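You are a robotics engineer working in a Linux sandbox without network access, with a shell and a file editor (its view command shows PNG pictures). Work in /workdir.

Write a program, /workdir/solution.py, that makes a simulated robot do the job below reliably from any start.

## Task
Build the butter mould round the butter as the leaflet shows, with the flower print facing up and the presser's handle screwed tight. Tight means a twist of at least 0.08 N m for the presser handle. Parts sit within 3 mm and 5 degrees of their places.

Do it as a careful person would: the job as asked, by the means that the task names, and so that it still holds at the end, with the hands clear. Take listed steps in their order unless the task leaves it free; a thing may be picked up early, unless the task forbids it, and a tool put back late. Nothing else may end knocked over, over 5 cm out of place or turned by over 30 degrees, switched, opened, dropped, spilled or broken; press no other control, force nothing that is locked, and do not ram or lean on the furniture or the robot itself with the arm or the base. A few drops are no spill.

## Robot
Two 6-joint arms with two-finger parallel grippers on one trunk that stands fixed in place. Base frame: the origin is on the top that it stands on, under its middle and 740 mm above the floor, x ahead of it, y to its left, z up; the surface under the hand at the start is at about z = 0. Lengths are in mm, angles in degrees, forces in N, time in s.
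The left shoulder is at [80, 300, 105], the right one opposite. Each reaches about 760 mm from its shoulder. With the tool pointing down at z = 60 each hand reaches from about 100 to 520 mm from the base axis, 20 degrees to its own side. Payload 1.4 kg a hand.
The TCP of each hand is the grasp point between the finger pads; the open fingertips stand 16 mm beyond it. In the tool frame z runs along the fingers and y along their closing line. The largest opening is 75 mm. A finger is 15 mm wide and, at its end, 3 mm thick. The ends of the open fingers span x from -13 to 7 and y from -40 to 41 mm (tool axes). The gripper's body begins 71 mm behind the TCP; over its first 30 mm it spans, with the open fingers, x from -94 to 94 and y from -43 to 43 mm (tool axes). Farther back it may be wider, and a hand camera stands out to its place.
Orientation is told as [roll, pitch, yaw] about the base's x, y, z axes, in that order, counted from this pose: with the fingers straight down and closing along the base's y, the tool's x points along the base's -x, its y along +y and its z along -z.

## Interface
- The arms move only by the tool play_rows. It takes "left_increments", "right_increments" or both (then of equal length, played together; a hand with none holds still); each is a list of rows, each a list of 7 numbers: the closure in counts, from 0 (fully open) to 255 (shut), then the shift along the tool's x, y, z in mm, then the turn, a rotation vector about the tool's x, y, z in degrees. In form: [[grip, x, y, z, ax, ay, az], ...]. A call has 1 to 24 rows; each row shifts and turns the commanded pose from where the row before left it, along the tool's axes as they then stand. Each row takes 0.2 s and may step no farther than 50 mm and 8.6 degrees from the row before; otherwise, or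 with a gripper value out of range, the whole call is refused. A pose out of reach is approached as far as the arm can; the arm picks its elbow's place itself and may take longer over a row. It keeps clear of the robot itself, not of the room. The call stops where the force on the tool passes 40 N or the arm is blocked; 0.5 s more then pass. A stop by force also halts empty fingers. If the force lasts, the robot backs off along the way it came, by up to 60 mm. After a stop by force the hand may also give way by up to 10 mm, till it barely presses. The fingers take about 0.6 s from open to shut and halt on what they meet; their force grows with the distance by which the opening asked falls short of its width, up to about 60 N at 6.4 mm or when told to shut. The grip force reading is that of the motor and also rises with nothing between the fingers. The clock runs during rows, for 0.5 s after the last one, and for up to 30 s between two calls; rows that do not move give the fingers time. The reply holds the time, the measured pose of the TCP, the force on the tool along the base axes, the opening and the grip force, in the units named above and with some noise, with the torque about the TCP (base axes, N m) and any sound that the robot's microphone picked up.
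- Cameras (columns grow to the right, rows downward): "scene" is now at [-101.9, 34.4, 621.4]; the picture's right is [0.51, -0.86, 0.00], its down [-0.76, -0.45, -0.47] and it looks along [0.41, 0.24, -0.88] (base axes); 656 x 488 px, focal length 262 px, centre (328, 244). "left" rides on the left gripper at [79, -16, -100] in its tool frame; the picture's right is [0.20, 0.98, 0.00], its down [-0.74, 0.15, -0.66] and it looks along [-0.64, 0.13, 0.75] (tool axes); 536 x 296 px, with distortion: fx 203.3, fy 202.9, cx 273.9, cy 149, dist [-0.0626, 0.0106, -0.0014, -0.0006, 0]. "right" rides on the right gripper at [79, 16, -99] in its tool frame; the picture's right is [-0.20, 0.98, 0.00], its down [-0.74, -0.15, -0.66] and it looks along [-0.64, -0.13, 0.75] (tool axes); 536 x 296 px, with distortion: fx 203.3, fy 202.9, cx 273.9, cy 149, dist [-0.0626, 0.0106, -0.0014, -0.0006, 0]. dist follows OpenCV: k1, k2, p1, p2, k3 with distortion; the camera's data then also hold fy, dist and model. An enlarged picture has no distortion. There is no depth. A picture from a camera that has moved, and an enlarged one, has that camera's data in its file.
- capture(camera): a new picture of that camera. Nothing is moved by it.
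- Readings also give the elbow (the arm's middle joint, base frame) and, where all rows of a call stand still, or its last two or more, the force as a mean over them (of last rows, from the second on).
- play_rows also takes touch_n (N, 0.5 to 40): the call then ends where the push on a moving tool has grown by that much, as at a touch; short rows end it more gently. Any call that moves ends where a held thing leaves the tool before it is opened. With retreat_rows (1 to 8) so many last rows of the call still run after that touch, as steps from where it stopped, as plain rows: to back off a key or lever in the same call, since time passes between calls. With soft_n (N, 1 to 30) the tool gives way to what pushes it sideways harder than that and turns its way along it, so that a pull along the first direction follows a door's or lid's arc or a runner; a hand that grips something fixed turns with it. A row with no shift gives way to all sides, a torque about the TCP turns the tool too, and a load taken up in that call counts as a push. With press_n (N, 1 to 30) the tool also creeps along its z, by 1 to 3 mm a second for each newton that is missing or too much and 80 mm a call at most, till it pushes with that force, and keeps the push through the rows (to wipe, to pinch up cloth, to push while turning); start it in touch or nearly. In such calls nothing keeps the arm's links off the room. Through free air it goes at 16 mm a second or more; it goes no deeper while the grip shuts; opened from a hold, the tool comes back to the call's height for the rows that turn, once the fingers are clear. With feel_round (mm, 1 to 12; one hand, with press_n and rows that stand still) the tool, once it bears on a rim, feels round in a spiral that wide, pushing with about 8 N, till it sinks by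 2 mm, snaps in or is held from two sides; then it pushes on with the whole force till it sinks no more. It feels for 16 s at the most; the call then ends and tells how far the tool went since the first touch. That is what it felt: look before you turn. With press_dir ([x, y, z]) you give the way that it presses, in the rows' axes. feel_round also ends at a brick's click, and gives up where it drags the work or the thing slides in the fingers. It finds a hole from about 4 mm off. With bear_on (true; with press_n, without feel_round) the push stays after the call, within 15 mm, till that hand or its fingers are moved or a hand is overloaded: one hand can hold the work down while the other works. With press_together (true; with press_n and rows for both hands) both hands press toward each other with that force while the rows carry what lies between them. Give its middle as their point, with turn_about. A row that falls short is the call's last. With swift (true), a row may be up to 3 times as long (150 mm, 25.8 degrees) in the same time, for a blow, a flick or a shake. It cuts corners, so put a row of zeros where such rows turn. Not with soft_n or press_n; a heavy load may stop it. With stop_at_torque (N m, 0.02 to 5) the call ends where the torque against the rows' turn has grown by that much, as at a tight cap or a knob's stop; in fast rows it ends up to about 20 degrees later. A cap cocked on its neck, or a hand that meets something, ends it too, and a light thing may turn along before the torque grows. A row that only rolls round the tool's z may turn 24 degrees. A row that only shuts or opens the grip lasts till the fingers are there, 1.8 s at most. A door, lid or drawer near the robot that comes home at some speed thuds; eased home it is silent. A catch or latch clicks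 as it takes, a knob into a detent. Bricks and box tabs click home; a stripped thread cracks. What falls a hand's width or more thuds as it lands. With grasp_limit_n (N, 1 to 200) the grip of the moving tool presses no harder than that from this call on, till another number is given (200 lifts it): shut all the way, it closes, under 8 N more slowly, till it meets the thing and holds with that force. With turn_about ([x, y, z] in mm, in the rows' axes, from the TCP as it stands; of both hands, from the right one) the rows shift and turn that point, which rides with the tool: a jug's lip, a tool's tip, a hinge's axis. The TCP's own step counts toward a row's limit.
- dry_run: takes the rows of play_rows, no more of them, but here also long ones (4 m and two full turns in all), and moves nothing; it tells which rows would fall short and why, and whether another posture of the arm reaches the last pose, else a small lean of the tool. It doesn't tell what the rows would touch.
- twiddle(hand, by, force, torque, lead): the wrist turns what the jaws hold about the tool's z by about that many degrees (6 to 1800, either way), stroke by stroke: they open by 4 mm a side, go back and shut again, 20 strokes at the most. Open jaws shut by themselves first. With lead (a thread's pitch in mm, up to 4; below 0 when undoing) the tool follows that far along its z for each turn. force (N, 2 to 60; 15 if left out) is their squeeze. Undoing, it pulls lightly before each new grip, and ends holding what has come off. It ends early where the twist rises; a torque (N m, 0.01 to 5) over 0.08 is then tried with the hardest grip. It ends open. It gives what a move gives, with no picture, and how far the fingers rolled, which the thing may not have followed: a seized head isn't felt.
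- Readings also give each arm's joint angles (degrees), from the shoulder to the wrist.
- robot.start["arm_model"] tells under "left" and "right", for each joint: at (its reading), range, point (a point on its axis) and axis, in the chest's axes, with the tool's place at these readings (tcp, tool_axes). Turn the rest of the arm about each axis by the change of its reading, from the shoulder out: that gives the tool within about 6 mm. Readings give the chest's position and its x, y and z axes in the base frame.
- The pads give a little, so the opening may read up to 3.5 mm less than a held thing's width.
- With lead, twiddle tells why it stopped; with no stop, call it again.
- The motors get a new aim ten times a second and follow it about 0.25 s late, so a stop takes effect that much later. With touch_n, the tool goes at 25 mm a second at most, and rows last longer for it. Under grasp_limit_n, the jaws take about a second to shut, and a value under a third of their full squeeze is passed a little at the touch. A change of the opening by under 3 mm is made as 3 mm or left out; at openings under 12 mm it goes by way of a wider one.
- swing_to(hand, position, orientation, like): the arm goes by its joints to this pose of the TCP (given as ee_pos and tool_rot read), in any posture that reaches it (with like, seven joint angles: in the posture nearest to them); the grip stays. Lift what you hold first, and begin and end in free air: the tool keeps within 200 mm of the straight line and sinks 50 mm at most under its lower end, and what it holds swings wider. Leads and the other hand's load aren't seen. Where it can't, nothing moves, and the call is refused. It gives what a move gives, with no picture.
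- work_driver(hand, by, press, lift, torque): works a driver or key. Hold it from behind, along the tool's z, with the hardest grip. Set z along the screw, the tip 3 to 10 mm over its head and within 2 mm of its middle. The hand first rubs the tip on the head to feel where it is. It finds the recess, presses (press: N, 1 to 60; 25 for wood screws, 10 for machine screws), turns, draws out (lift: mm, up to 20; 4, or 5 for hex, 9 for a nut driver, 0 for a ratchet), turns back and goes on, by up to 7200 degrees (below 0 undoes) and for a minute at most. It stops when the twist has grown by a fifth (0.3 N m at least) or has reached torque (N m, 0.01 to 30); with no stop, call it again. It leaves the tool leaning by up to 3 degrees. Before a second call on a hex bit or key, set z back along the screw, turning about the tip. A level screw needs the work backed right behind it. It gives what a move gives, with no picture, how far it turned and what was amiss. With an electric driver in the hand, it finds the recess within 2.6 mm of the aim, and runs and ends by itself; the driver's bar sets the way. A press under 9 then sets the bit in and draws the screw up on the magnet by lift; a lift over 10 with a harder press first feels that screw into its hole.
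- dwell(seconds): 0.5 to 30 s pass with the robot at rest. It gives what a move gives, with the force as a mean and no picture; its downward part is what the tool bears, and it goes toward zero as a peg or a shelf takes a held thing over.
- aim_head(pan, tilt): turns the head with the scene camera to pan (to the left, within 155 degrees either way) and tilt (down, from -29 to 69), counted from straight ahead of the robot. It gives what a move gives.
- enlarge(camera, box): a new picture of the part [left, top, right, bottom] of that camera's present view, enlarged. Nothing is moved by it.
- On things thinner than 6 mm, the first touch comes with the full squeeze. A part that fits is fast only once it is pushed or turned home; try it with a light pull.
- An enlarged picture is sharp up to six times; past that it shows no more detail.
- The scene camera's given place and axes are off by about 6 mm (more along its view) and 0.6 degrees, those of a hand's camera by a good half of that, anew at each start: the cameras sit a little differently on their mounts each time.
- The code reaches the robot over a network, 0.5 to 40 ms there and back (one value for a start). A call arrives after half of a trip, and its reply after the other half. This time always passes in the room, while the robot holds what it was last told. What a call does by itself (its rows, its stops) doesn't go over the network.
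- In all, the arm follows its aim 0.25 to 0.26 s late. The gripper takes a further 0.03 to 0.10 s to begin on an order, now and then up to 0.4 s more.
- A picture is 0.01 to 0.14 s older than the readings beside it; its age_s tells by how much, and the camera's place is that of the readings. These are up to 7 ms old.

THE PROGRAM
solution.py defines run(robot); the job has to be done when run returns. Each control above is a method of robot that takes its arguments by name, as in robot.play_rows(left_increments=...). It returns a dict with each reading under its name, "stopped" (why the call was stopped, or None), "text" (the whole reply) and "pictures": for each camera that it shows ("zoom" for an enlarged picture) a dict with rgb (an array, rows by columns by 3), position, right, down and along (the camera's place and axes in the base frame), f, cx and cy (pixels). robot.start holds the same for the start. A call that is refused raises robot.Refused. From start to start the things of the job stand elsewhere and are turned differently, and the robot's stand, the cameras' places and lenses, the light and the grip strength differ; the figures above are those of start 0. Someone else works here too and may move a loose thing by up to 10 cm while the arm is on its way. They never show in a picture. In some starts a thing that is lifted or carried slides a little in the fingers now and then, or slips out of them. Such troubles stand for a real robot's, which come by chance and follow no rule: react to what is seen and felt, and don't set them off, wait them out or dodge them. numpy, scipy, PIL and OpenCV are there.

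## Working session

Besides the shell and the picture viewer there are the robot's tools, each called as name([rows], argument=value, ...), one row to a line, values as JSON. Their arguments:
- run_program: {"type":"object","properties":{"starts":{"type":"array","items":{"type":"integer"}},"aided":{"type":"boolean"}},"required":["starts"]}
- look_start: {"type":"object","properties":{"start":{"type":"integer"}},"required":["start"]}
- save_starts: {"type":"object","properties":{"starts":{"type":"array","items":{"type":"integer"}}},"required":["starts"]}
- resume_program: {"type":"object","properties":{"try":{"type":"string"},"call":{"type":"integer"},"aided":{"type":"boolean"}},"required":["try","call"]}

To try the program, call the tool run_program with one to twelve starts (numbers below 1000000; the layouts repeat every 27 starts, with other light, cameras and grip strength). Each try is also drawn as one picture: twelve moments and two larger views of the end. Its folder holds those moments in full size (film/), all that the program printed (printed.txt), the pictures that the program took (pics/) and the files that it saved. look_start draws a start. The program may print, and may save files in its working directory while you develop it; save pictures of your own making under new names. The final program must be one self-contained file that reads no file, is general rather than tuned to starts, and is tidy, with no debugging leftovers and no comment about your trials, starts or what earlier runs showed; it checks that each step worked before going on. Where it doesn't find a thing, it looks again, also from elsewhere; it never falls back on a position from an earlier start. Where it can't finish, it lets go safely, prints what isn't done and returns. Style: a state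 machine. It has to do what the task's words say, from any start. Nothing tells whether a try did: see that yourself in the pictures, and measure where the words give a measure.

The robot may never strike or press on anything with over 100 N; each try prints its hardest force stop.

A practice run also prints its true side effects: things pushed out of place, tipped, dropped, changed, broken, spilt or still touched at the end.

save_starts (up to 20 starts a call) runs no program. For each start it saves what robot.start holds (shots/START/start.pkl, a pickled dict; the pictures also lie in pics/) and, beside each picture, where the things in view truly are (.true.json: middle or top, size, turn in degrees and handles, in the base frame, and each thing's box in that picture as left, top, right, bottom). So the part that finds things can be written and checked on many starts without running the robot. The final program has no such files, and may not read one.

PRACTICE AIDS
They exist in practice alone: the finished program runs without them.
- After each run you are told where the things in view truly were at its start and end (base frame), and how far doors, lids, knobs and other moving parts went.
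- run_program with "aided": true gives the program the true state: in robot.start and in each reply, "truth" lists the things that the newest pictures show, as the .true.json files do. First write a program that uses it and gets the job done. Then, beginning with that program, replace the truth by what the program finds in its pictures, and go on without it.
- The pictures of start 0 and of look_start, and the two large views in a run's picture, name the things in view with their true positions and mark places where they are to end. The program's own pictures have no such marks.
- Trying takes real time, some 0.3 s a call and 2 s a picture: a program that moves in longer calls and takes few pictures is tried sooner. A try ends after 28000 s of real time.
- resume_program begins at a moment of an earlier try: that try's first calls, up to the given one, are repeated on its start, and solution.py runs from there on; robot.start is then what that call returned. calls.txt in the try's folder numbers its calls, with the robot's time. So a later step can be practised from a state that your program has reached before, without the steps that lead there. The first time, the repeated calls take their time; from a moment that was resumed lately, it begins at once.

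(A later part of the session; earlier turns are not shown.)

```bash
cd /workdir; cat src/parts.py src/arm.py src/world.py
```

```text
# ---------------------------------------------------------------- the things of the job

def make_base():
    shape = Shape().block("base", (-130, 130, -70, 70, 0, 25), bevel=0.1,
                          hollows=[(-100.5, 100.5, y - 6.5, y + 6.5, 17, 25) for y in (-32, 32)])
    for x in (-42, 42):
        shape.lathe("brass", [(3.45, 25), (3.45, 30), (1.9, 32)], (x, 0), 12)
    return shape


def make_plate():
    shape = Shape().block("pale", (-54, 54, -25, 25, 0, 12))
    for x in (-42, 42):
        shape.marking(circle(x, 0, 4.3), 12, "hollow", "pale")
    return shape


def make_hand(opening):
    shape = Shape()
    for s in (-1, 1):
        tip, knuckle, root = ([[x0, s * (opening / 2 + y0), z], [x1, s * (opening / 2 + y0), z],
                               [x1, s * (opening / 2 + y1), z], [x0, s * (opening / 2 + y1), z]]
                              for z, x0, x1, y0, y1 in FINGER)
        shape.prism("hand", tip, knuckle).prism("hand", knuckle, root)
        shape.lines([[tip[1], tip[2], UP, [1, 0, 0]]], False)
    return shape.solid(box_planes((-94, 6, -28 - opening / 2, 28 + opening / 2, -85, -55)), "hand")


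FINGER = [(16, -6, 6.5, 0, 2.75), (-9.8, -25.3, 6.5, 0, 7.3), (-56, -73.6, 7.2, 4.9, 26)]
HANDLE_PROFILE = [(14, 0), (14, 16), (18, 30), (18, 40), (13, 48), (6, 51)]
SHAPES = {
    "base": make_base(),
    "plate": make_plate(),
    "butter": Shape().rounded("butter", (-52, 52, -23.5, 23.5, 0, 48), 4),
    "side": Shape().block("pale", (-100, 100, -6, 6, 0, 76), cuts=[(x - 7.5, x + 7.5, -6, 6, 68, 76) for x in (-83, 83)],
                          hollows=[(x - 6.2, x + 6.2, -6, -2.2, 0, 76) for x in (-61.3, 61.3)]),
    "end": Shape().block("pale", (-29, 29, -5.7, 5.7, 0, 68)),
    "yoke": Shape().block("dark", (-51, 51, -7, 7, 0, 42), cuts=[(-39, 39, -7, 7, 0, 22)]),
    "presser": Shape().block("pale", (-54, 54, -25, 25, 0, 15)).lathe("brass", [(6, 15), (6, 26.5), (4.5, 29)]),
    "handle": Shape().lathe("dark", HANDLE_PROFILE, facets=32),
    "rack": Shape().block("dark", (-90, 90, -66, 66, 0, 22), cuts=[(-90, 90, y - 7, y + 7, 8, 22) for y in (-46, 0, 46)]),
    "saucer": Shape().block("white", (-75, 75, -45, 45, 0, 12), cuts=[(-70, 70, -40, 40, 4, 12)], bevel=0.5),
    "crock": Shape().lathe("dark", [(80, 0), (110, 110), (100, 193)]),
    "bowl": Shape().lathe("white", [(80, 0), (150, 85)]),
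    "leaflet": Shape().solid(prism_planes(*([[-210, y, z], [210, y, z], [210, -96, z], [-210, -96, z]]
                                            for y, z in ((96, 0), (-39, 265)))), "white"),
}
# Half length, half width, height and the radius by which the outline is rounded out.
BULK = {"base": (130, 70, 25, 0), "plate": (54, 25, 12, 0), "butter": (52, 23.5, 48, 0), "side": (100, 6, 76, 0),
        "end": (29, 5.7, 68, 0), "yoke": (51, 7, 42, 0), "presser": (54, 25, 15, 0), "handle": (0, 0, 51, 18),
        "rack": (90, 66, 22, 0), "saucer": (75, 45, 12, 0), "crock": (0, 0, 200, 120), "bowl": (0, 0, 85, 154),
        "leaflet": (215, 100, 265, 0)}
IN_RACK = {"side 1": flat(0, 46, 0, 8), "side 2": flat(0, 0, 0, 8), "end 1": flat(-47, -46, 0, 8), "end 2": flat(47, -46, 0, 8)}
PLACES = {"plate": shift(z=25), "butter": shift(z=37), "side A": flat(0, 32, 0, 17), "side B": flat(0, -32, 180, 17),
          "end A": flat(61.3, 0, 90, 25), "end B": flat(-61.3, 0, 90, 25), "yoke A": flat(83, 0, 90, 63),
          "yoke B": flat(-83, 0, 90, 63), "presser": shift(z=85), "handle": shift(z=100)}
LYING = shift(z=17) @ turn("y", 82) @ shift(z=-25.5)
USUAL_REST = {"base": shift(z=3), "butter": shift(z=2), "handle": LYING}


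def corners(kind):
    """Points whose hull is the thing."""
    if kind in ("crock", "bowl", "handle"):
        return SHAPES[kind].edges[:, 0]
    if kind == "leaflet":
        return np.r_[grid([-210, 210], [96], [0]), grid([-210, 210], [-39], [265])]
    x, y, z, _ = BULK[kind]
    return grid([-x, x], [-y, y], [0, z])


def levelled(kind, T):
    """The pose T brought over the origin, with the thing's longer way along x."""
    points = apply(T, corners(kind))[:, :2]
    middle = points.mean(0)
    x, y = np.linalg.svd(points - middle, full_matrices=False)[2][0]
    return inv(flat(*middle, np.degrees(np.arctan2(y, x)))) @ T


# ---------------------------------------------------------------- driving an arm

class Arm:
    """One arm: what it is told, where it reads, and how far its soft joints trail their aim."""

    def __init__(self, robot, side):
        self.robot, self.side, self.reply = robot, side, robot.start
        self.q = inverse(side, tool_pose(robot.start, side))
        self.aim, self.way, self.grip = self.q.copy(), np.zeros(6), 0
        self.lag = np.c_[np.zeros(6), DRAG]
        self.lag_cov = np.array([np.diag([d, 0.4 * d]) ** 2 for d in DRAG])

    def reading(self, name):
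        return self.reply[f"{self.side}_{name}"]

    def take(self, reply):
        self.reply = reply
        self.q = inverse(self.side, tool_pose(reply, self.side))

    def play(self, aims, **options):
        """One row to each set of joint angles; False if the robot stopped on the way."""
        poses = forward(self.side, np.r_[[self.aim], aims])
        rows = []
        for A, B in zip(poses, poses[1:]):
            step = untwist(inv(A) @ B)
            parts = int(max(np.linalg.norm(step[:3]) / 49, np.linalg.norm(step[3:]) / 8.5)) + 1
            stops = [blend(A, B, k / parts) for k in range(parts + 1)]
            rows += [[self.grip, *untwist(inv(a) @ b).tolist()] for a, b in zip(stops, stops[1:])]
        self.aim = np.array(aims[-1])
        for first in range(0, len(rows), 24):
            self.take(self.robot.play_rows(**{self.side + "_increments": rows[first:first + 24]}, **options))
            if self.reply["stopped"] or "out of reach" in self.reply["text"]:
                self.aim, self.way = self.q + self.lag[:, 0], np.zeros(6)
                return False
        return True

    def leading(self, path):
        """Aims that lie ahead of the path by each joint's sag and friction."""
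        aims, anchor = [], self.q.copy()
        for q in path:
            moves = np.abs(q - anchor) > 0.15 * DRAG
            self.way = np.where(moves, np.sign(q - anchor), self.way)
            anchor = np.where(moves, q, anchor)
            aims.append(q + self.lag[:, 0] + self.way * self.lag[:, 1])
        return aims

    def follow(self, path, speed=1.0, free=True):
        """Ease along joint angles; a move through free air also teaches the joints' lag."""
        path = np.r_[[self.q], path]
        poses = forward(self.side, path)
        steps = np.array([untwist(inv(A) @ B) for A, B in zip(poses, poses[1:])])
        cost = np.maximum(np.linalg.norm(steps[:, :3], axis=1) / 40, np.linalg.norm(steps[:, 3:], axis=1) / 7) / speed
        along = np.r_[0, np.cumsum(cost + 1e-9)]
        count = np.arange(int(along[-1] + 2.2))
        pace = np.cumsum(np.minimum(np.minimum(count + 1, count[::-1] + 0.6) / 2.5, 1.0))
        rows = np.stack([np.interp(pace / pace[-1] * along[-1], along, joint) for joint in path.T], 1)
        before = self.q
        done = self.play(self.leading(rows))
        if done and free:
            self.learn(before)
        return done

    def learn(self, before):
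        travel = min(np.linalg.norm(self.q - before) / 40, 1.5)
        for j in range(6):
            self.lag_cov[j] += np.diag([0.6, 0.2]) ** 2 * DRAG[j] ** 2 * (travel ** 2 + 0.02)
            if abs(self.q[j] - before[j]) > 0.15 * DRAG[j]:
                h = np.array([1.0, self.way[j]])
                gain = self.lag_cov[j] @ h / (h @ self.lag_cov[j] @ h + (0.15 * DRAG[j]) ** 2)
                self.lag[j] += gain * (self.aim[j] - self.q[j] - h @ self.lag[j])
                self.lag_cov[j] -= np.outer(gain, h @ self.lag_cov[j])
        self.lag[:, 1] = np.clip(self.lag[:, 1], 0.2 * DRAG, 2.5 * DRAG)

    def swing(self, stops, speed=1.0):
        """Through sets of joint angles, straight in the joints."""
        stops = [self.q, *stops]
        return self.follow(np.concatenate([between(a, b, 3.0)[1:] for a, b in zip(stops, stops[1:])]), speed)

    def relax(self):
        """Stop pressing: aim at where the arm is."""
        self.way = np.zeros(6)
        return self.play([self.q + self.lag[:, 0]])

    def fingers(self, opening, **options):
        self.grip = int(np.clip(round(255 * (1 - opening / 75)), 0, 255))
        return self.play([self.aim], **options)


def between(a, b, step):
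    return np.linspace(a, b, int(np.abs(np.subtract(b, a)).max() / step) + 2)


DRAG = np.array([0.3, 0.7, 0.7, 0.5, 0.5, 0.5])


# ---------------------------------------------------------------- what is known of arms, cameras and things

Sighting = namedtuple("Sighting", "support amount move surprise H before after")
UNSHARP = spread([0.12, 0.12, 0.12, 0.08, 0.08, 0.08])
SLACK = np.array([1.2, 1.2, 1.2, 0.3, 0.3, 0.3])


def kind_of(name):
    return name.split()[0]


class World:
    """A tree of poses, each in its parent's axes, that one Kalman filter estimates together."""

    def __init__(self, arms, start):
        self.arms, self.value, self.parent, self.slot = arms, {}, {}, {}
        self.cov = np.zeros((0, 0))
        self.seen_at = {side: arm.q for side, arm in arms.items()}
        self.put("head", np.eye(4), spread(np.zeros(6)))
        self.put("scene camera", np.eye(4), spread([4, 4, 8, 0.45, 0.45, 0.45]), "head")
        for side in arms:
            lens = inv(tool_pose(start, side)) @ camera_pose(start["pictures"][side])
            self.put(side + " stand", np.eye(4), spread([1.5, 1.5, 1.5, 0.2, 0.2, 0.1], pose(None, MOUNT[side])))
            self.put(side + " joints", np.zeros(6), spread([1.5, 1.5, 1.5, 2, 2, 2]), side + " stand")
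            self.put(side, np.eye(4), spread(SLACK), side + " joints")
            self.put(side + " camera", lens, spread([2, 2, 2, 0.3, 0.3, 0.3]), side)

    def put(self, name, value, cov, parent=None):
        if name not in self.slot:
            self.slot[name] = slice(len(self.cov), len(self.cov) + 6)
            self.cov = np.pad(self.cov, (0, 6))
        at = self.slot[name]
        self.cov[at], self.cov[:, at] = 0, 0
        self.cov[at, at], self.value[name], self.parent[name] = cov, value, parent

    def loosen(self, name, cov):
        self.cov[self.slot[name], self.slot[name]] += cov

    def forget(self, name):
        for child in self.children(name):
            self.forget(child)
        self.value.pop(name, None)

    def children(self, name):
        return [n for n in self.value if self.parent[n] == name]

    def things(self):
        return [n for n in self.value if kind_of(n) in BULK]

    def drift(self, side):
        """The part of an arm's error that its joint offsets miss changes as the arm moves."""
        travel = np.linalg.norm(self.arms[side].q - self.seen_at[side])
        if travel > 0.15:
            kept, at = np.exp(-travel / 90 - 0.02), self.slot[side]
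            self.value[side] = twist(untwist(self.value[side]) * kept)
            self.cov[at] *= kept
            self.cov[:, at] *= kept
            self.loosen(side, spread(SLACK) * (1 - kept ** 2))
            self.seen_at[side] = self.arms[side].q

    def local(self, name):
        if name.endswith("joints"):
            return forward(kind_of(name), self.arms[kind_of(name)].q + self.value[name])
        if name in self.arms:
            self.drift(name)
        return self.value[name]

    def pose(self, name):
        return np.eye(4) if name is None else self.pose(self.parent[name]) @ self.local(name)

    def leverage(self, name):
        """How a small change of each estimate moves this frame, in its own axes."""
        if name is None:
            return np.zeros((6, len(self.cov)))
        back, own = inv(self.local(name)), np.eye(6)
        if name.endswith("joints"):
            side = kind_of(name)
            own = np.array([untwist(back @ T) * 100 for T in forward(side, self.arms[side].q + self.value[name] + own / 100)]).T
        H = adjoint(back) @ self.leverage(self.parent[name])
        H[:, self.slot[name]] += own
        return H

    def joints_for(self, side, T):
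        """The joint readings at which the tool truly has this pose, or these."""
        return inverse(side, inv(self.value[side + " stand"]) @ T @ inv(self.local(side))) - self.value[side + " joints"]

    def tool_at(self, side, q):
        return self.value[side + " stand"] @ forward(side, q + self.value[side + " joints"]) @ self.local(side)

    def shape(self, name):
        return make_hand(self.arms[name].reading("opening")) if name in self.arms else SHAPES[kind_of(name)]

    def surroundings(self, view, leaving):
        """All that may hide a thing in this view or lie behind it."""
        names = [n for n in [*self.things(), *self.arms] if n not in leaving]
        shapes = [self.shape(n).moved(self.pose(n)) for n in names]
        if view.camera == "scene camera":
            shapes += [limbs(side, arm.q) for side, arm in self.arms.items()]
        return Shape.joined(shapes)

    def sight(self, view, name, tries=3, along=()):
        """Fit a thing, and others along with it as one piece, to a picture, without believing it yet."""
        view.T, T = self.pose(view.camera), self.pose(name)
        H = self.leverage(name) - adjoint(inv(T) @ view.T) @ self.leverage(view.camera)
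        before = H @ self.cov @ H.T + UNSHARP
        shape = Shape.joined([self.shape(name), *(self.shape(n).moved(inv(T) @ self.pose(n)) for n in along)])
        found = fit(shape, T, before, [view], self.surroundings(view, [name, *along]), tries)
        move = untwist(inv(T) @ found.T)
        return Sighting(found.support, found.amount, move, move @ np.linalg.solve(before, move), H, before, found.cov)

    def believe(self, s):
        gain = np.linalg.solve(s.before, s.H @ self.cov).T
        self.cov -= gain @ (s.before - s.after) @ gain.T
        self.cov = (self.cov + self.cov.T) / 2
        change = gain @ s.move
        for name, value in self.value.items():
            step = change[self.slot[name]]
            self.value[name] = value + step if name.endswith("joints") else value @ twist(step)


def limbs(side, q):
    upper, fore, link, tool = frames(side, q)
    bars = [(upper, (-50, 50, -50, 50, -110, UPPER + 45)), (fore, (-75, 40, -45, 45, 0, FORE + 35)),
            (link, (-45, 45, -45, 45, -30, LINK + 35)), (tool, (-80, 0, -40, 40, -260, -85))]
    return Shape.joined([Shape().solid(box_planes(box), "hand").moved(T) for T, box in bars])
```

```bash
cd /workdir; cat src/eyes.py src/plan.py
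```

```text
# ---------------------------------------------------------------- looking

LOOSE = ["leaflet", "crock", "bowl", "base", "rack", "butter", "saucer", "plate", "presser", "yoke 1", "yoke 2", "handle"]
SCENERY = {"leaflet": 0.3, "crock": 0.3, "bowl": 0.25, "saucer": 0.6}


class Eyes:
    """Takes pictures and brings the world up to date with them."""

    def __init__(self, robot, world):
        self.robot, self.world = robot, world
        self.lens = {camera: View(picture) for camera, picture in robot.start["pictures"].items()}
        self.mount = {side: world.value[side + " camera"] for side in world.arms}
        self.table = None

    def snap(self, camera, at=None, span=None):
        """A picture; given a place, one enlarged to show about that many mm round it."""
        if at is None:
            reply = self.robot.capture(camera=camera)
        else:
            lens = self.lens[camera]
            lens.T = self.world.pose(camera + " camera")
            depth = max((at - lens.T[:3, 3]) @ lens.T[:3, 2], 50.0)
            half = lens.size / 2 * np.clip(span * lens.f / depth / lens.size[1], 1 / 6, 0.9)
            middle = np.clip(lens.project(at), half, lens.size - half)
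            reply = self.robot.enlarge(camera=camera, box=np.r_[middle - half, middle + half].round().tolist())
        view = View(reply["pictures"][camera if at is None else "zoom"])
        if camera == "scene":
            self.world.value["head"] = view.T
        else:
            self.world.arms[camera].q = inverse(camera, view.T @ inv(self.mount[camera]))
        view.camera = camera + " camera"
        view.T = self.world.pose(view.camera)
        return view

    def middle(self, name):
        return apply(self.world.pose(name), [0, 0, BULK[kind_of(name)][2] / 2])

    def note(self, view, name, tries=0, whole=False, least=0.45):
        """Believe a thing's fit if it is good and about where it was expected."""
        s = self.world.sight(view, name, tries, self.world.children(name) if whole else ())
        good = s.support > least and s.amount > 8 and s.surprise < 30
        trace(" note", name, s.support, int(s.amount), s.surprise, s.move, good)
        if good:
            self.world.believe(s)
        return good

    def in_view(self, view):
        """The things on the table that a hand's camera faces, the largest first."""
        world = self.world
        return [n for n in LOOSE if n in world.value and world.parent[n] is None and n not in SCENERY and self.faces(view, n)]

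    def true_up(self, view):
        """Learn how far an arm's readings are off from all things in view together, so that no moved one misleads."""
        world, names = self.world, self.in_view(view)
        if names:
            s = world.sight(view, names[0], 4, names[1:] + [child for n in names for child in world.children(n)])
            trace("true_up", names, s.support, int(s.amount), s.surprise, s.move)
            if s.support > 0.3 and s.amount > 40:
                world.believe(s._replace(after=s.after + 0.02 * s.before))
                return sum(self.note(view, n, 1, True) for n in names) > 0
        return False

    def take_in(self, view, wanted):
        """Fit what stands in a hand's view; look round for the wanted thing if it is not where it was."""
        world = self.world
        wanted = "rack" if world.parent[wanted] == "rack" else wanted
        for name in self.in_view(view):
            if name != wanted:
                self.note(view, name, 3, True)
        if self.note(view, wanted, 3, True):
            return True
        T = world.pose(wanted)
        self.stand(wanted, T, (14, 14, 8))
        return self.note(view, wanted, 4, True, 0.55) or self.search(view, wanted, [levelled(kind_of(wanted), T)], T[:3, 3], 150)

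    def faces(self, view, name):
        offset = apply(inv(view.T), self.middle(name))
        return 50 < offset[2] < 500 and view.covers(view.project(self.middle(name)), 15)

    def bare(self, points):
        """Whether the head saw nothing but table at these points."""
        return lookup(self.table.maps["table"], self.table.project(points)[None]).mean() > 0.93

    def stand(self, name, T, doubt=(8, 8, 7)):
        """Suppose a thing at rest on the table."""
        kind, (x, y, yaw) = kind_of(name), doubt
        height, lean = {"handle": (0.7, 2.0), "butter": (2.0, 0.3)}.get(kind, (0.2, 0.1))
        middle = apply(T, [0, 0, BULK[kind][2] / 2])
        self.world.put(name, T, spread([x, y, height, lean, lean, yaw], inv(T) @ shift(*middle)))

    def holed(self, view, name):
        """Whether a plate shows the dark pin holes of the print plate."""
        def brightness(points):
            return lookup(view.colour, view.project(apply(self.world.pose(name), points))[None])[0, :, 0]
        z = BULK[name][2]
        holes = [np.median(brightness(np.c_[circle(x, 0, 2, 6), np.full(6, z)])) for x in (-42, 42)]
        return min(holes) < 0.68 * np.median(brightness(grid([-48, -42, 42, 48], [-12, 12], [z])))

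    def identify(self, view, name, T, rest):
        """Try a thing at a place that its colour suggests; keep it there if its edges bear that out."""
        kind, world = kind_of(name), self.world
        kept = world.value.copy(), world.parent.copy(), world.cov.copy()
        stubby = np.ptp(apply(rest, corners(kind))[:, :2], axis=0).max() < 80
        trials, doubt = [], (5, 5, 15) if stubby else (8, 8, 7)
        for yaw in range(0, 360, 45 if stubby else 180 if kind in ("rack", "side", "yoke") else 360):
            self.stand(name, T @ turn("z", yaw) @ rest, doubt)
            trials.append((world.sight(view, name, 1 if stubby else 3, world.children(name)), yaw))
        s, yaw = max(trials, key=lambda trial: trial[0].support * np.sqrt(trial[0].amount))
        self.stand(name, T @ turn("z", yaw) @ rest, doubt)
        size = np.sum(BULK[kind]) * view.f / np.linalg.norm(self.middle(name) - view.T[:3, 3])
        good = s.support > 0.4 and s.amount > 0.15 * size and s.surprise < 40
        if good:
            world.believe(s)
            view.T = world.pose(view.camera)
            good = kind not in ("plate", "presser") or self.holed(view, name) == (kind == "plate")
        trace("identify", name, T[:2, 3], s.support, s.amount / size, s.surprise, good)
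        if not good:
            world.value, world.parent = kept[:2]
            world.cov = np.pad(kept[2], (0, len(world.cov) - len(kept[2])))
        return good

    def search(self, view, name, rests, around=None, reach=0.0):
        """Find a thing that rests in one of these ways, anywhere on the table in this view or within reach of a place."""
        kind, world = kind_of(name), self.world
        leaving = [name, *world.children(name)]
        hidden = cover(view, [apply(world.pose(n), corners(kind_of(n))) for n in world.things()
                              if n not in leaving and (kind_of(n), kind) != ("saucer", "butter")])
        if not hasattr(view, "maps"):
            view.maps = colour_maps(view)
        spots = [(*found, rest) for rest in rests for found in spot(kind, outline(kind, rest), view, hidden, 4, around, reach)]
        for score, T, rest in sorted(spots, key=lambda found: -found[0]):
            if score < SCENERY.get(kind, 0.3):
                break
            if kind in SCENERY:
                self.stand(name, T)
                return True
            close = self.snap("scene", T[:3, 3] + 20 * UP, 2.2 * BULK[kind][0] + 90) if view.camera == "scene camera" else view
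            if self.identify(close, name, T, rest):
                return True
        return False

    def survey(self):
        """Look over the table with the head for all that is not known yet."""
        world = self.world
        view = self.snap("scene")
        view.maps = colour_maps(view)
        for name in LOOSE:
            if name in world.value:
                continue
            if name == "rack":
                for board, T in IN_RACK.items():
                    world.put(board, T, spread([2, 0.6, 0.2, 1, 0.1, 0.3]), "rack")
            if not self.search(view, name, [USUAL_REST.get(kind_of(name), np.eye(4))]):
                world.forget(name)
        self.table = view


# ---------------------------------------------------------------- planning grips and paths

Grip = namedtuple("Grip", "T width depth drop cost")
Node = namedtuple("Node", "goal T entry skew")
Leg = namedtuple("Leg", "name side grip spin goal place cost")
SPINS = {"side": [0], "handle": range(0, 360, 15)}
# The heights over its place at which a part has to find its way into, or on to, something.
GATES = {"plate": [7], "butter": [2], "side": [8], "end": [68], "yoke": [30, 8], "presser": [8], "handle": [14]}
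# The height of the line about which a part may be tipped on its way in, and by how many degrees at each height.
SKEW_IN = {"yoke": (22, [0, 8, 20], [6, 12, 22]), "end": (0, [30, 55, 68], [0, 3, 7])}
SKEW_OUT = {"yoke": (36, [0], [25]), "butter": (24, [0, 30], [10, 20]), "plate": (6, [0, 10], [4, 12]),
            "presser": (8, [0, 10], [4, 12]), "side": (70, [0], [5]), "end": (62, [0], [5])}
CLEAR = 8.0


def pinch(kind, width, depth, drop=0.0, xs=(0,), yaws=(0,), cost=0.0):
    """Grips from above, at many leans about the closing line, with the fingertips this deep below the top."""
    grips = []
    for lean in range(-45, 66, 5):
        a = np.radians(lean)
        low = max(z * np.cos(a) + u * np.sin(a) for u, z in ((6.5, 6), (-6, 6), (-25, -20)))
        grips += [Grip(shift(x, 0, BULK[kind][2] - depth + low) @ turn("z", yaw) @ turn("y", 180 - lean) @ shift(z=-10),
                       width, depth, drop, cost + (lean / 45) ** 2) for x in xs for yaw in yaws]
    return grips


GRIPS = {
    "plate": pinch("plate", 50, 9.5) + pinch("plate", 50, 9.5, xs=(-42, -21, 21, 42), cost=1.0),
    "butter": pinch("butter", 47, 32) + pinch("butter", 47, 32, xs=(-18, 18), cost=3.0),
    "side": pinch("side", 12, 10.5, 4.5, yaws=(0, 180), cost=0.5) + pinch("side", 12, 20, 1, (-75, 75), (0, 180)),
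    "end": pinch("end", 11.4, 11, 5) + pinch("end", 58, 12, 14, yaws=(90,), cost=1.5),
    "yoke": pinch("yoke", 14, 12, 1) + pinch("yoke", 14, 12, 3, (-40, 40), cost=1.0),
    "presser": pinch("presser", 50, 10, 5) + pinch("presser", 50, 10, 5, (-42, -21, 21, 42), cost=1.0),
    "handle": [Grip(shift(z=35) @ turn("y", 180 - lean) @ shift(z=-6), 36, 26, 0, (lean / 120) ** 2) for lean in range(-130, 131, 5)],
}


def hand_balls(side, opening):
    """Balls (x, y, z, radius) that fill the hand, in the tool's axes; the first are the points of the fingers' ends."""
    half, eye = opening / 2, -17 if side == "left" else 17
    tips = [(x, s * (half + y), z, 0) for z, back, thick in ((16, -6, 2.75), (7, -12.7, 4.3), (-9.8, -25.3, 7.3))
            for x in (back, back / 2 + 3, 6.5) for y in (0, thick) for s in (-1, 1)]
    bones = [(x, s * (half + y), z, r) for z, back, y, r in ((-25, -33, 7.5, 9), (-45, -52, 13, 14))
             for x in np.linspace(back, -2, 4) for s in (-1, 1)]
    body = [(x, y, -71, 21) for x in (-78, -44, -10) for y in (-max(half + 12, 28), 0, max(half + 12, 28))]
    rest = [(-44, 0, z, 38) for z in (-110, -150, -190)] + [(87, eye, -107, 25), (55, eye, -112, 18), (20, 0, -112, 18)]
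    return np.array(tips + bones + body + rest, float)


TIPS = 36
UNDERSIDE = np.array([(-78, 0, -71, 21), (-44, 0, -110, 38), (87, 0, -107, 25), (-33, 0, -25, 9)], float)
ARM_BALLS = [np.array(b, float) for b in ([(0, 0, 264, 55), (0, 0, 190, 45)], [(-20, 0, z, 50) for z in (50, 120, 190, 252)],
                                          [(0, 0, 35, 42), (-30, 0, 74, 40), (-65, 0, 74, 40)])]


def skin(kind):
    """Balls that cover a carried thing."""
    x, y, z, r = BULK[kind]
    points = grid(np.linspace(-x, x, int(x / 8) + 1), np.linspace(-y, y, int(y / 12) + 1 + (y > 0)), [r, z / 2, z - r])
    return np.c_[points, np.full(len(points), r)]


class Room:
    """Everything that an arm has to keep clear of, as boxes with rounded outlines."""

    def __init__(self, world, leaving=()):
        self.world = world
        solids = [(world.pose(n), BULK[kind_of(n)]) for n in world.things()
                  if n not in leaving and kind_of(n) != "leaflet" and world.parent[n] not in MOUNT]
        solids += [(shift(*at[:2]), (0, 0, 150, 52)) for at in MOUNT.values()]
        solids += [(np.eye(4), (0, 0, 60, 50)), (turn("y", -10), (0, 0, 700, 42))]
        if "leaflet" in world.value:
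            solids.append((world.pose("leaflet") @ shift(y=96) @ turn("x", 27) @ shift(y=-40), (215, 50, 305, 0)))
        if "presser" in world.things() and "presser" not in leaving and world.parent["presser"] not in MOUNT:
            solids.append((world.pose("presser"), (0, 0, 29, 6)))
        self.frames = np.array([inv(T) for T, _ in solids], np.float32)
        self.sizes = np.array([size for _, size in solids], np.float32)

    def gaps(self, centres):
        """From each point to the nearest thing or the table."""
        points = centres.reshape(-1, 3).astype(np.float32)
        p = points @ np.swapaxes(self.frames[:, :3, :3], 1, 2) + self.frames[:, None, :3, 3]
        x, y, z, r = self.sizes.T[..., None]
        u, v = np.abs(p[..., 0]) - x, np.abs(p[..., 1]) - y
        aside = np.hypot(np.maximum(u, 0), np.maximum(v, 0)) + np.minimum(np.maximum(u, v), 0) - r
        above = np.abs(p[..., 2] - z / 2) - z / 2
        gap = np.hypot(np.maximum(aside, 0), np.maximum(above, 0)) + np.minimum(np.maximum(aside, above), 0)
        return np.minimum(gap.min(0), points[:, 2]).reshape(centres.shape[:-1])

    def clearance(self, side, qs, balls):
        """For sets of joint readings: the gap of each of these balls in the tool's axes, and last that of the arm."""
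        *links, _ = frames(side, qs + self.world.value[side + " joints"])
        tool = self.world.tool_at(side, qs)
        centres = apply(tool, balls[:, :3])
        own = (centres - links[0][..., None, :3, 3]) @ links[0][..., :3, :3]
        own[..., 2] -= np.clip(own[..., 2], 0, UPPER)
        gaps = np.minimum(self.gaps(centres), np.linalg.norm(own, axis=-1) - 35) - balls[:, 3]
        arm = np.concatenate([self.gaps(apply(T, b[:, :3])) - b[:, 3] for T, b in zip(links, ARM_BALLS)], -1)
        return np.concatenate([gaps, arm.min(-1, keepdims=True)], -1)


def strain(q):
    """The cost of a posture: nothing in the midst of the joints' ranges, without bound near their ends."""
    room = leeway(q)
    return np.where(room > 1.5, np.minimum(8 / np.maximum(room, 1), 8) ** 1.5 * 0.5, np.inf)


def above(world, side, T, height):
    """Joint readings that hold the tool this much higher, leaning outward as far as the wrist needs it."""
    outward = flat(*T[:2, 3], np.degrees(np.arctan2(*(T[:3, 3] - MOUNT[side])[1::-1])), T[2, 3])
    qs = world.joints_for(side, shift(z=height) @ outward @ turn("y", -np.arange(0, 70, 3.0)) @ inv(outward) @ T)
    return qs[np.argmax(np.minimum(leeway(qs), 4.0))]


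def entering(world, side, skew, T, hold, height):
    """Joint readings, and their cost, that hold a part this much above the pose T, tipped as far as reach asks and fit allows."""
    pivot, heights, limits = skew or (0, [0], [0])
    skews = np.linspace(-1, 1, 21 if skew else 1) * np.interp(height, heights, limits)
    qs = world.joints_for(side, shift(z=height) @ T @ shift(z=pivot) @ turn("x", skews) @ shift(z=-pivot) @ hold)
    costs = strain(qs) + np.abs(skews) / 3
    best = costs.argmin() if np.isfinite(costs.min()) else leeway(qs).argmax()
    return qs[best], costs[best]


def find_path(world, side, start, end, balls):
    """Joint stops that lead from start to end clear of everything, by way of raised or folded postures if need be."""
    room = Room(world)
    ends = room.clearance(side, np.array([start, end]), balls).min(0)

    def detours(q):
        T = world.tool_at(side, q)
        raised = [above(world, side, T, h) for h in (25, 60, 130)]
        folded = np.r_[q[0], -10, 90, 35, 0, q[5]]
        return [[], raised[:1], raised[:2], raised, raised[:2] + [folded]]

    known = {}

    def cost(a, b):
        key = (*a, *b)
        if key not in known:
            qs = between(a, b, 2.5)
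            gaps = room.clearance(side, qs, balls)
            steps = np.linalg.norm(np.diff(world.tool_at(side, qs)[:, :3, 3], axis=0), axis=1)
            tight = np.clip(1 - gaps.min(1) / 35, 0, 2) ** 2
            barred = (gaps < np.minimum(CLEAR, ends - 1.0)).any() or leeway(qs[1:]).min() < min(0, leeway(a))
            known[key] = steps.sum() + np.abs(b - a).max() * 3 + 12 * steps @ (tight[1:] + tight[:-1]) + 1e5 * barred
        return known[key]

    arrivals = detours(end)
    paths = [[start, *out, *back[::-1], end] for out in detours(start) for back in arrivals]
    price, path = min(((sum(map(cost, p, p[1:])), p) for p in paths), key=lambda pair: pair[0])
    return path[1:] if price < 1e5 else None


def screw_sweep(world, side, tools, axis):
    """How many degrees the tool can be turned clockwise, and against that, round an upright axis."""
    angles = np.arange(10, 121, 10)
    spans = []
    for way in (-1, 1):
        moves = shift(*axis) @ turn("z", way * angles) @ shift(*-axis)
        fine = leeway(world.joints_for(side, moves @ tools[..., None, :, :])) > 4
        spans.append(10 * np.cumprod(fine, -1).sum(-1))
    return spans


class Router:
    """Finds the cheapest way to bring a part to a goal: in one grip, or by setting it down to grip it anew."""

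    def __init__(self, world, name, goals):
        self.world, self.name, self.kind, self.goals = world, name, kind_of(name), goals
        self.grips = GRIPS[self.kind]
        self.spins = turn("z", np.array(SPINS.get(self.kind, [0, 180]), float))
        self.room = Room(world, [name])
        self.nodes = [Node(None, world.pose(name), 14 if world.parent[name] == "rack" else 4, SKEW_OUT.get(self.kind))]
        self.nodes += [Node(goal, T, GATES[self.kind][0], SKEW_IN.get(self.kind)) for goal, T in goals.items()]
        self.costs = self.reach(self.nodes)
        self.checked = set()

    def lifts(self, entry):
        return np.array([max(entry + CLEAR, g.depth + g.drop + 5) for g in self.grips])

    def reach(self, nodes):
        """Costs by the arms' reach alone, for each node, spin, arm and grip."""
        costs = np.full((len(nodes), len(self.spins), 2, len(self.grips)), np.inf)
        holds = np.array([g.T for g in self.grips])
        tools = np.array([node.T for node in nodes])[:, None, None] @ self.spins[:, None] @ holds
        rise = np.array([self.lifts(node.entry) for node in nodes])[:, None] + np.zeros(tools.shape[:3])
        lowest = (tools[..., 2, :3] @ UNDERSIDE[:, :3].T - UNDERSIDE[:, 3]).min(-1) + tools[..., 2, 3]
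        level = (np.abs(tools[..., 2, 1]) < 0.3) & (lowest > 0)
        for s, side in enumerate(MOUNT):
            near = level & (np.linalg.norm(tools[..., :2, 3] - MOUNT[side][:2], axis=-1) < 680)
            lifted = tools[near]
            lifted[:, 2, 3] += rise[near]
            costs[:, :, s][near] = np.maximum(*(strain(self.world.joints_for(side, T)) for T in (tools[near], lifted)))
            for n, (goal, T, entry, skew) in enumerate(nodes):
                for k, g in np.argwhere(near[n] & (costs[n, :, s] > 0.5)) if skew else []:
                    costs[n, k, s, g] = max(entering(self.world, side, skew, T @ self.spins[k], holds[g], h)[1] for h in (0, rise[n, k, g]))
                if goal == "handle":
                    onward, _ = screw_sweep(self.world, side, shift(z=entry) @ tools[n], T[:3, 3])
                    costs[n, :, s] += np.where(onward >= 40, 3 - onward / 40 + 30 * (1 + tools[n, ..., 2, 2]), np.inf)
            costs[:, :, s] += 8 * tools[..., 2, 1] ** 2 + np.array([g.cost for g in self.grips]) / 2
        return costs

    def check(self, n, k, s, g):
        """Add the cost of coming close to other things."""
        (goal, T, entry, skew), grip, side = self.nodes[n], self.grips[g], list(MOUNT)[s]
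        heights = np.linspace(grip.drop if goal else 0, self.lifts(entry)[g], 3)
        qs = np.array([entering(self.world, side, skew, T @ self.spins[k], grip.T, h)[0] for h in heights])
        gaps = self.room.clearance(side, qs, hand_balls(side, min(grip.width + (6 if goal else 18), 75))).min(0)
        tips, rest = gaps[:TIPS].min(), gaps[TIPS:].min()
        self.costs[n, k, s, g] += np.inf if tips < 0.7 or rest < -6 else 2 * max(0, 1 - rest / 15) ** 2 + max(0, -rest)
        self.checked.add((n, k, s, g))

    def add_rests(self, free):
        """Offer places on the table where the part may be set down."""
        places = grid(np.arange(120, 560, 45), np.arange(-630, 631, 45), [0])
        x, y, _, r = BULK[self.kind]
        ring = np.c_[circle(0, 0, max(x + r, 40) + 20, 12), np.zeros(12)]
        rests = [(np.eye(4), [0]), (LYING, range(0, 360, 45))] if self.kind == "handle" else \
            [(np.eye(4), range(0, 360 if self.kind == "side" else 180, 30))]
        nodes, crowding = [], []
        for rest, yaws in rests:
            for T in (flat(*p[:2], yaw) for p in places for yaw in yaws):
                outline = apply(T, grid(np.linspace(-x - r - 15, x + r + 15, 9), [-y - r - 25, 0, y + r + 25], [0]))
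                gap = self.room.gaps(outline + 22 * UP).min()
                if gap > 15 and free(outline):
                    nodes.append(Node(None, T @ rest, 4, None))
                    crowding.append(1 - min(self.room.gaps(apply(T, ring) + 60 * UP).min() / 60, 1))
        if nodes:
            self.nodes += nodes
            self.costs = np.r_[self.costs, self.reach(nodes) + 0.5 * np.array(crowding)[:, None, None, None]]

    def route(self, busy, most):
        """The first leg of the best route of at most so many legs."""
        first_rest = 1 + len(self.goals)
        for _ in range(400):
            costs = self.costs.min(1).reshape(len(self.nodes), -1)
            left = np.where(np.arange(len(self.nodes)) < first_rest, 0.0, np.inf)
            left[0], stages = np.inf, []
            for _ in range(most):
                carry = (costs + left[:, None]).min(0)
                stages.append(((costs + left[:, None]).argmin(0), (costs + carry).argmin(1)))
                left[first_rest:] = (costs + carry).min(1)[first_rest:] + 3.0
            total = costs[0] + carry + np.repeat([0 if side == busy else 0.4 for side in MOUNT], len(self.grips))
            if not np.isfinite(total.min()):
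                return None
            steps, n, hold = [], 0, total.argmin()
            for stage in range(most - 1, -1, -1):
                s, g = divmod(hold, len(self.grips))
                steps += [(m, self.costs[m, :, s, g].argmin(), s, g) for m in (n, stages[stage][0][hold])]
                n = steps[-1][0]
                if n < first_rest:
                    break
                hold = stages[stage - 1][1][n]
            unchecked = [step for step in steps if step not in self.checked]
            if not unchecked:
                (_, k, s, g), (n, j, _, _) = steps[:2]
                goal, T = self.nodes[n][:2]
                self.legs = len(steps) // 2
                place = T @ self.spins[j] @ inv(self.spins[k])
                return Leg(self.name, list(MOUNT)[s], self.grips[g], self.spins[k], goal, place, total.min())
            for step in unchecked:
                self.check(*step)
        return None


def choose_leg(world, names, goals, busy, free):
    """The next move for any of these like parts toward any of these goals."""
    routers = [Router(world, name, goals) for name in names]
    legs = [leg for leg in (router.route(busy, 1) for router in routers) if leg]
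    if not legs or min(leg.cost for leg in legs) > 6:
        for router in routers:
            router.add_rests(free)
        legs += [leg for leg in (router.route(busy, 3) for router in routers) if leg]
    return min(legs, key=lambda leg: leg.cost, default=None)
```

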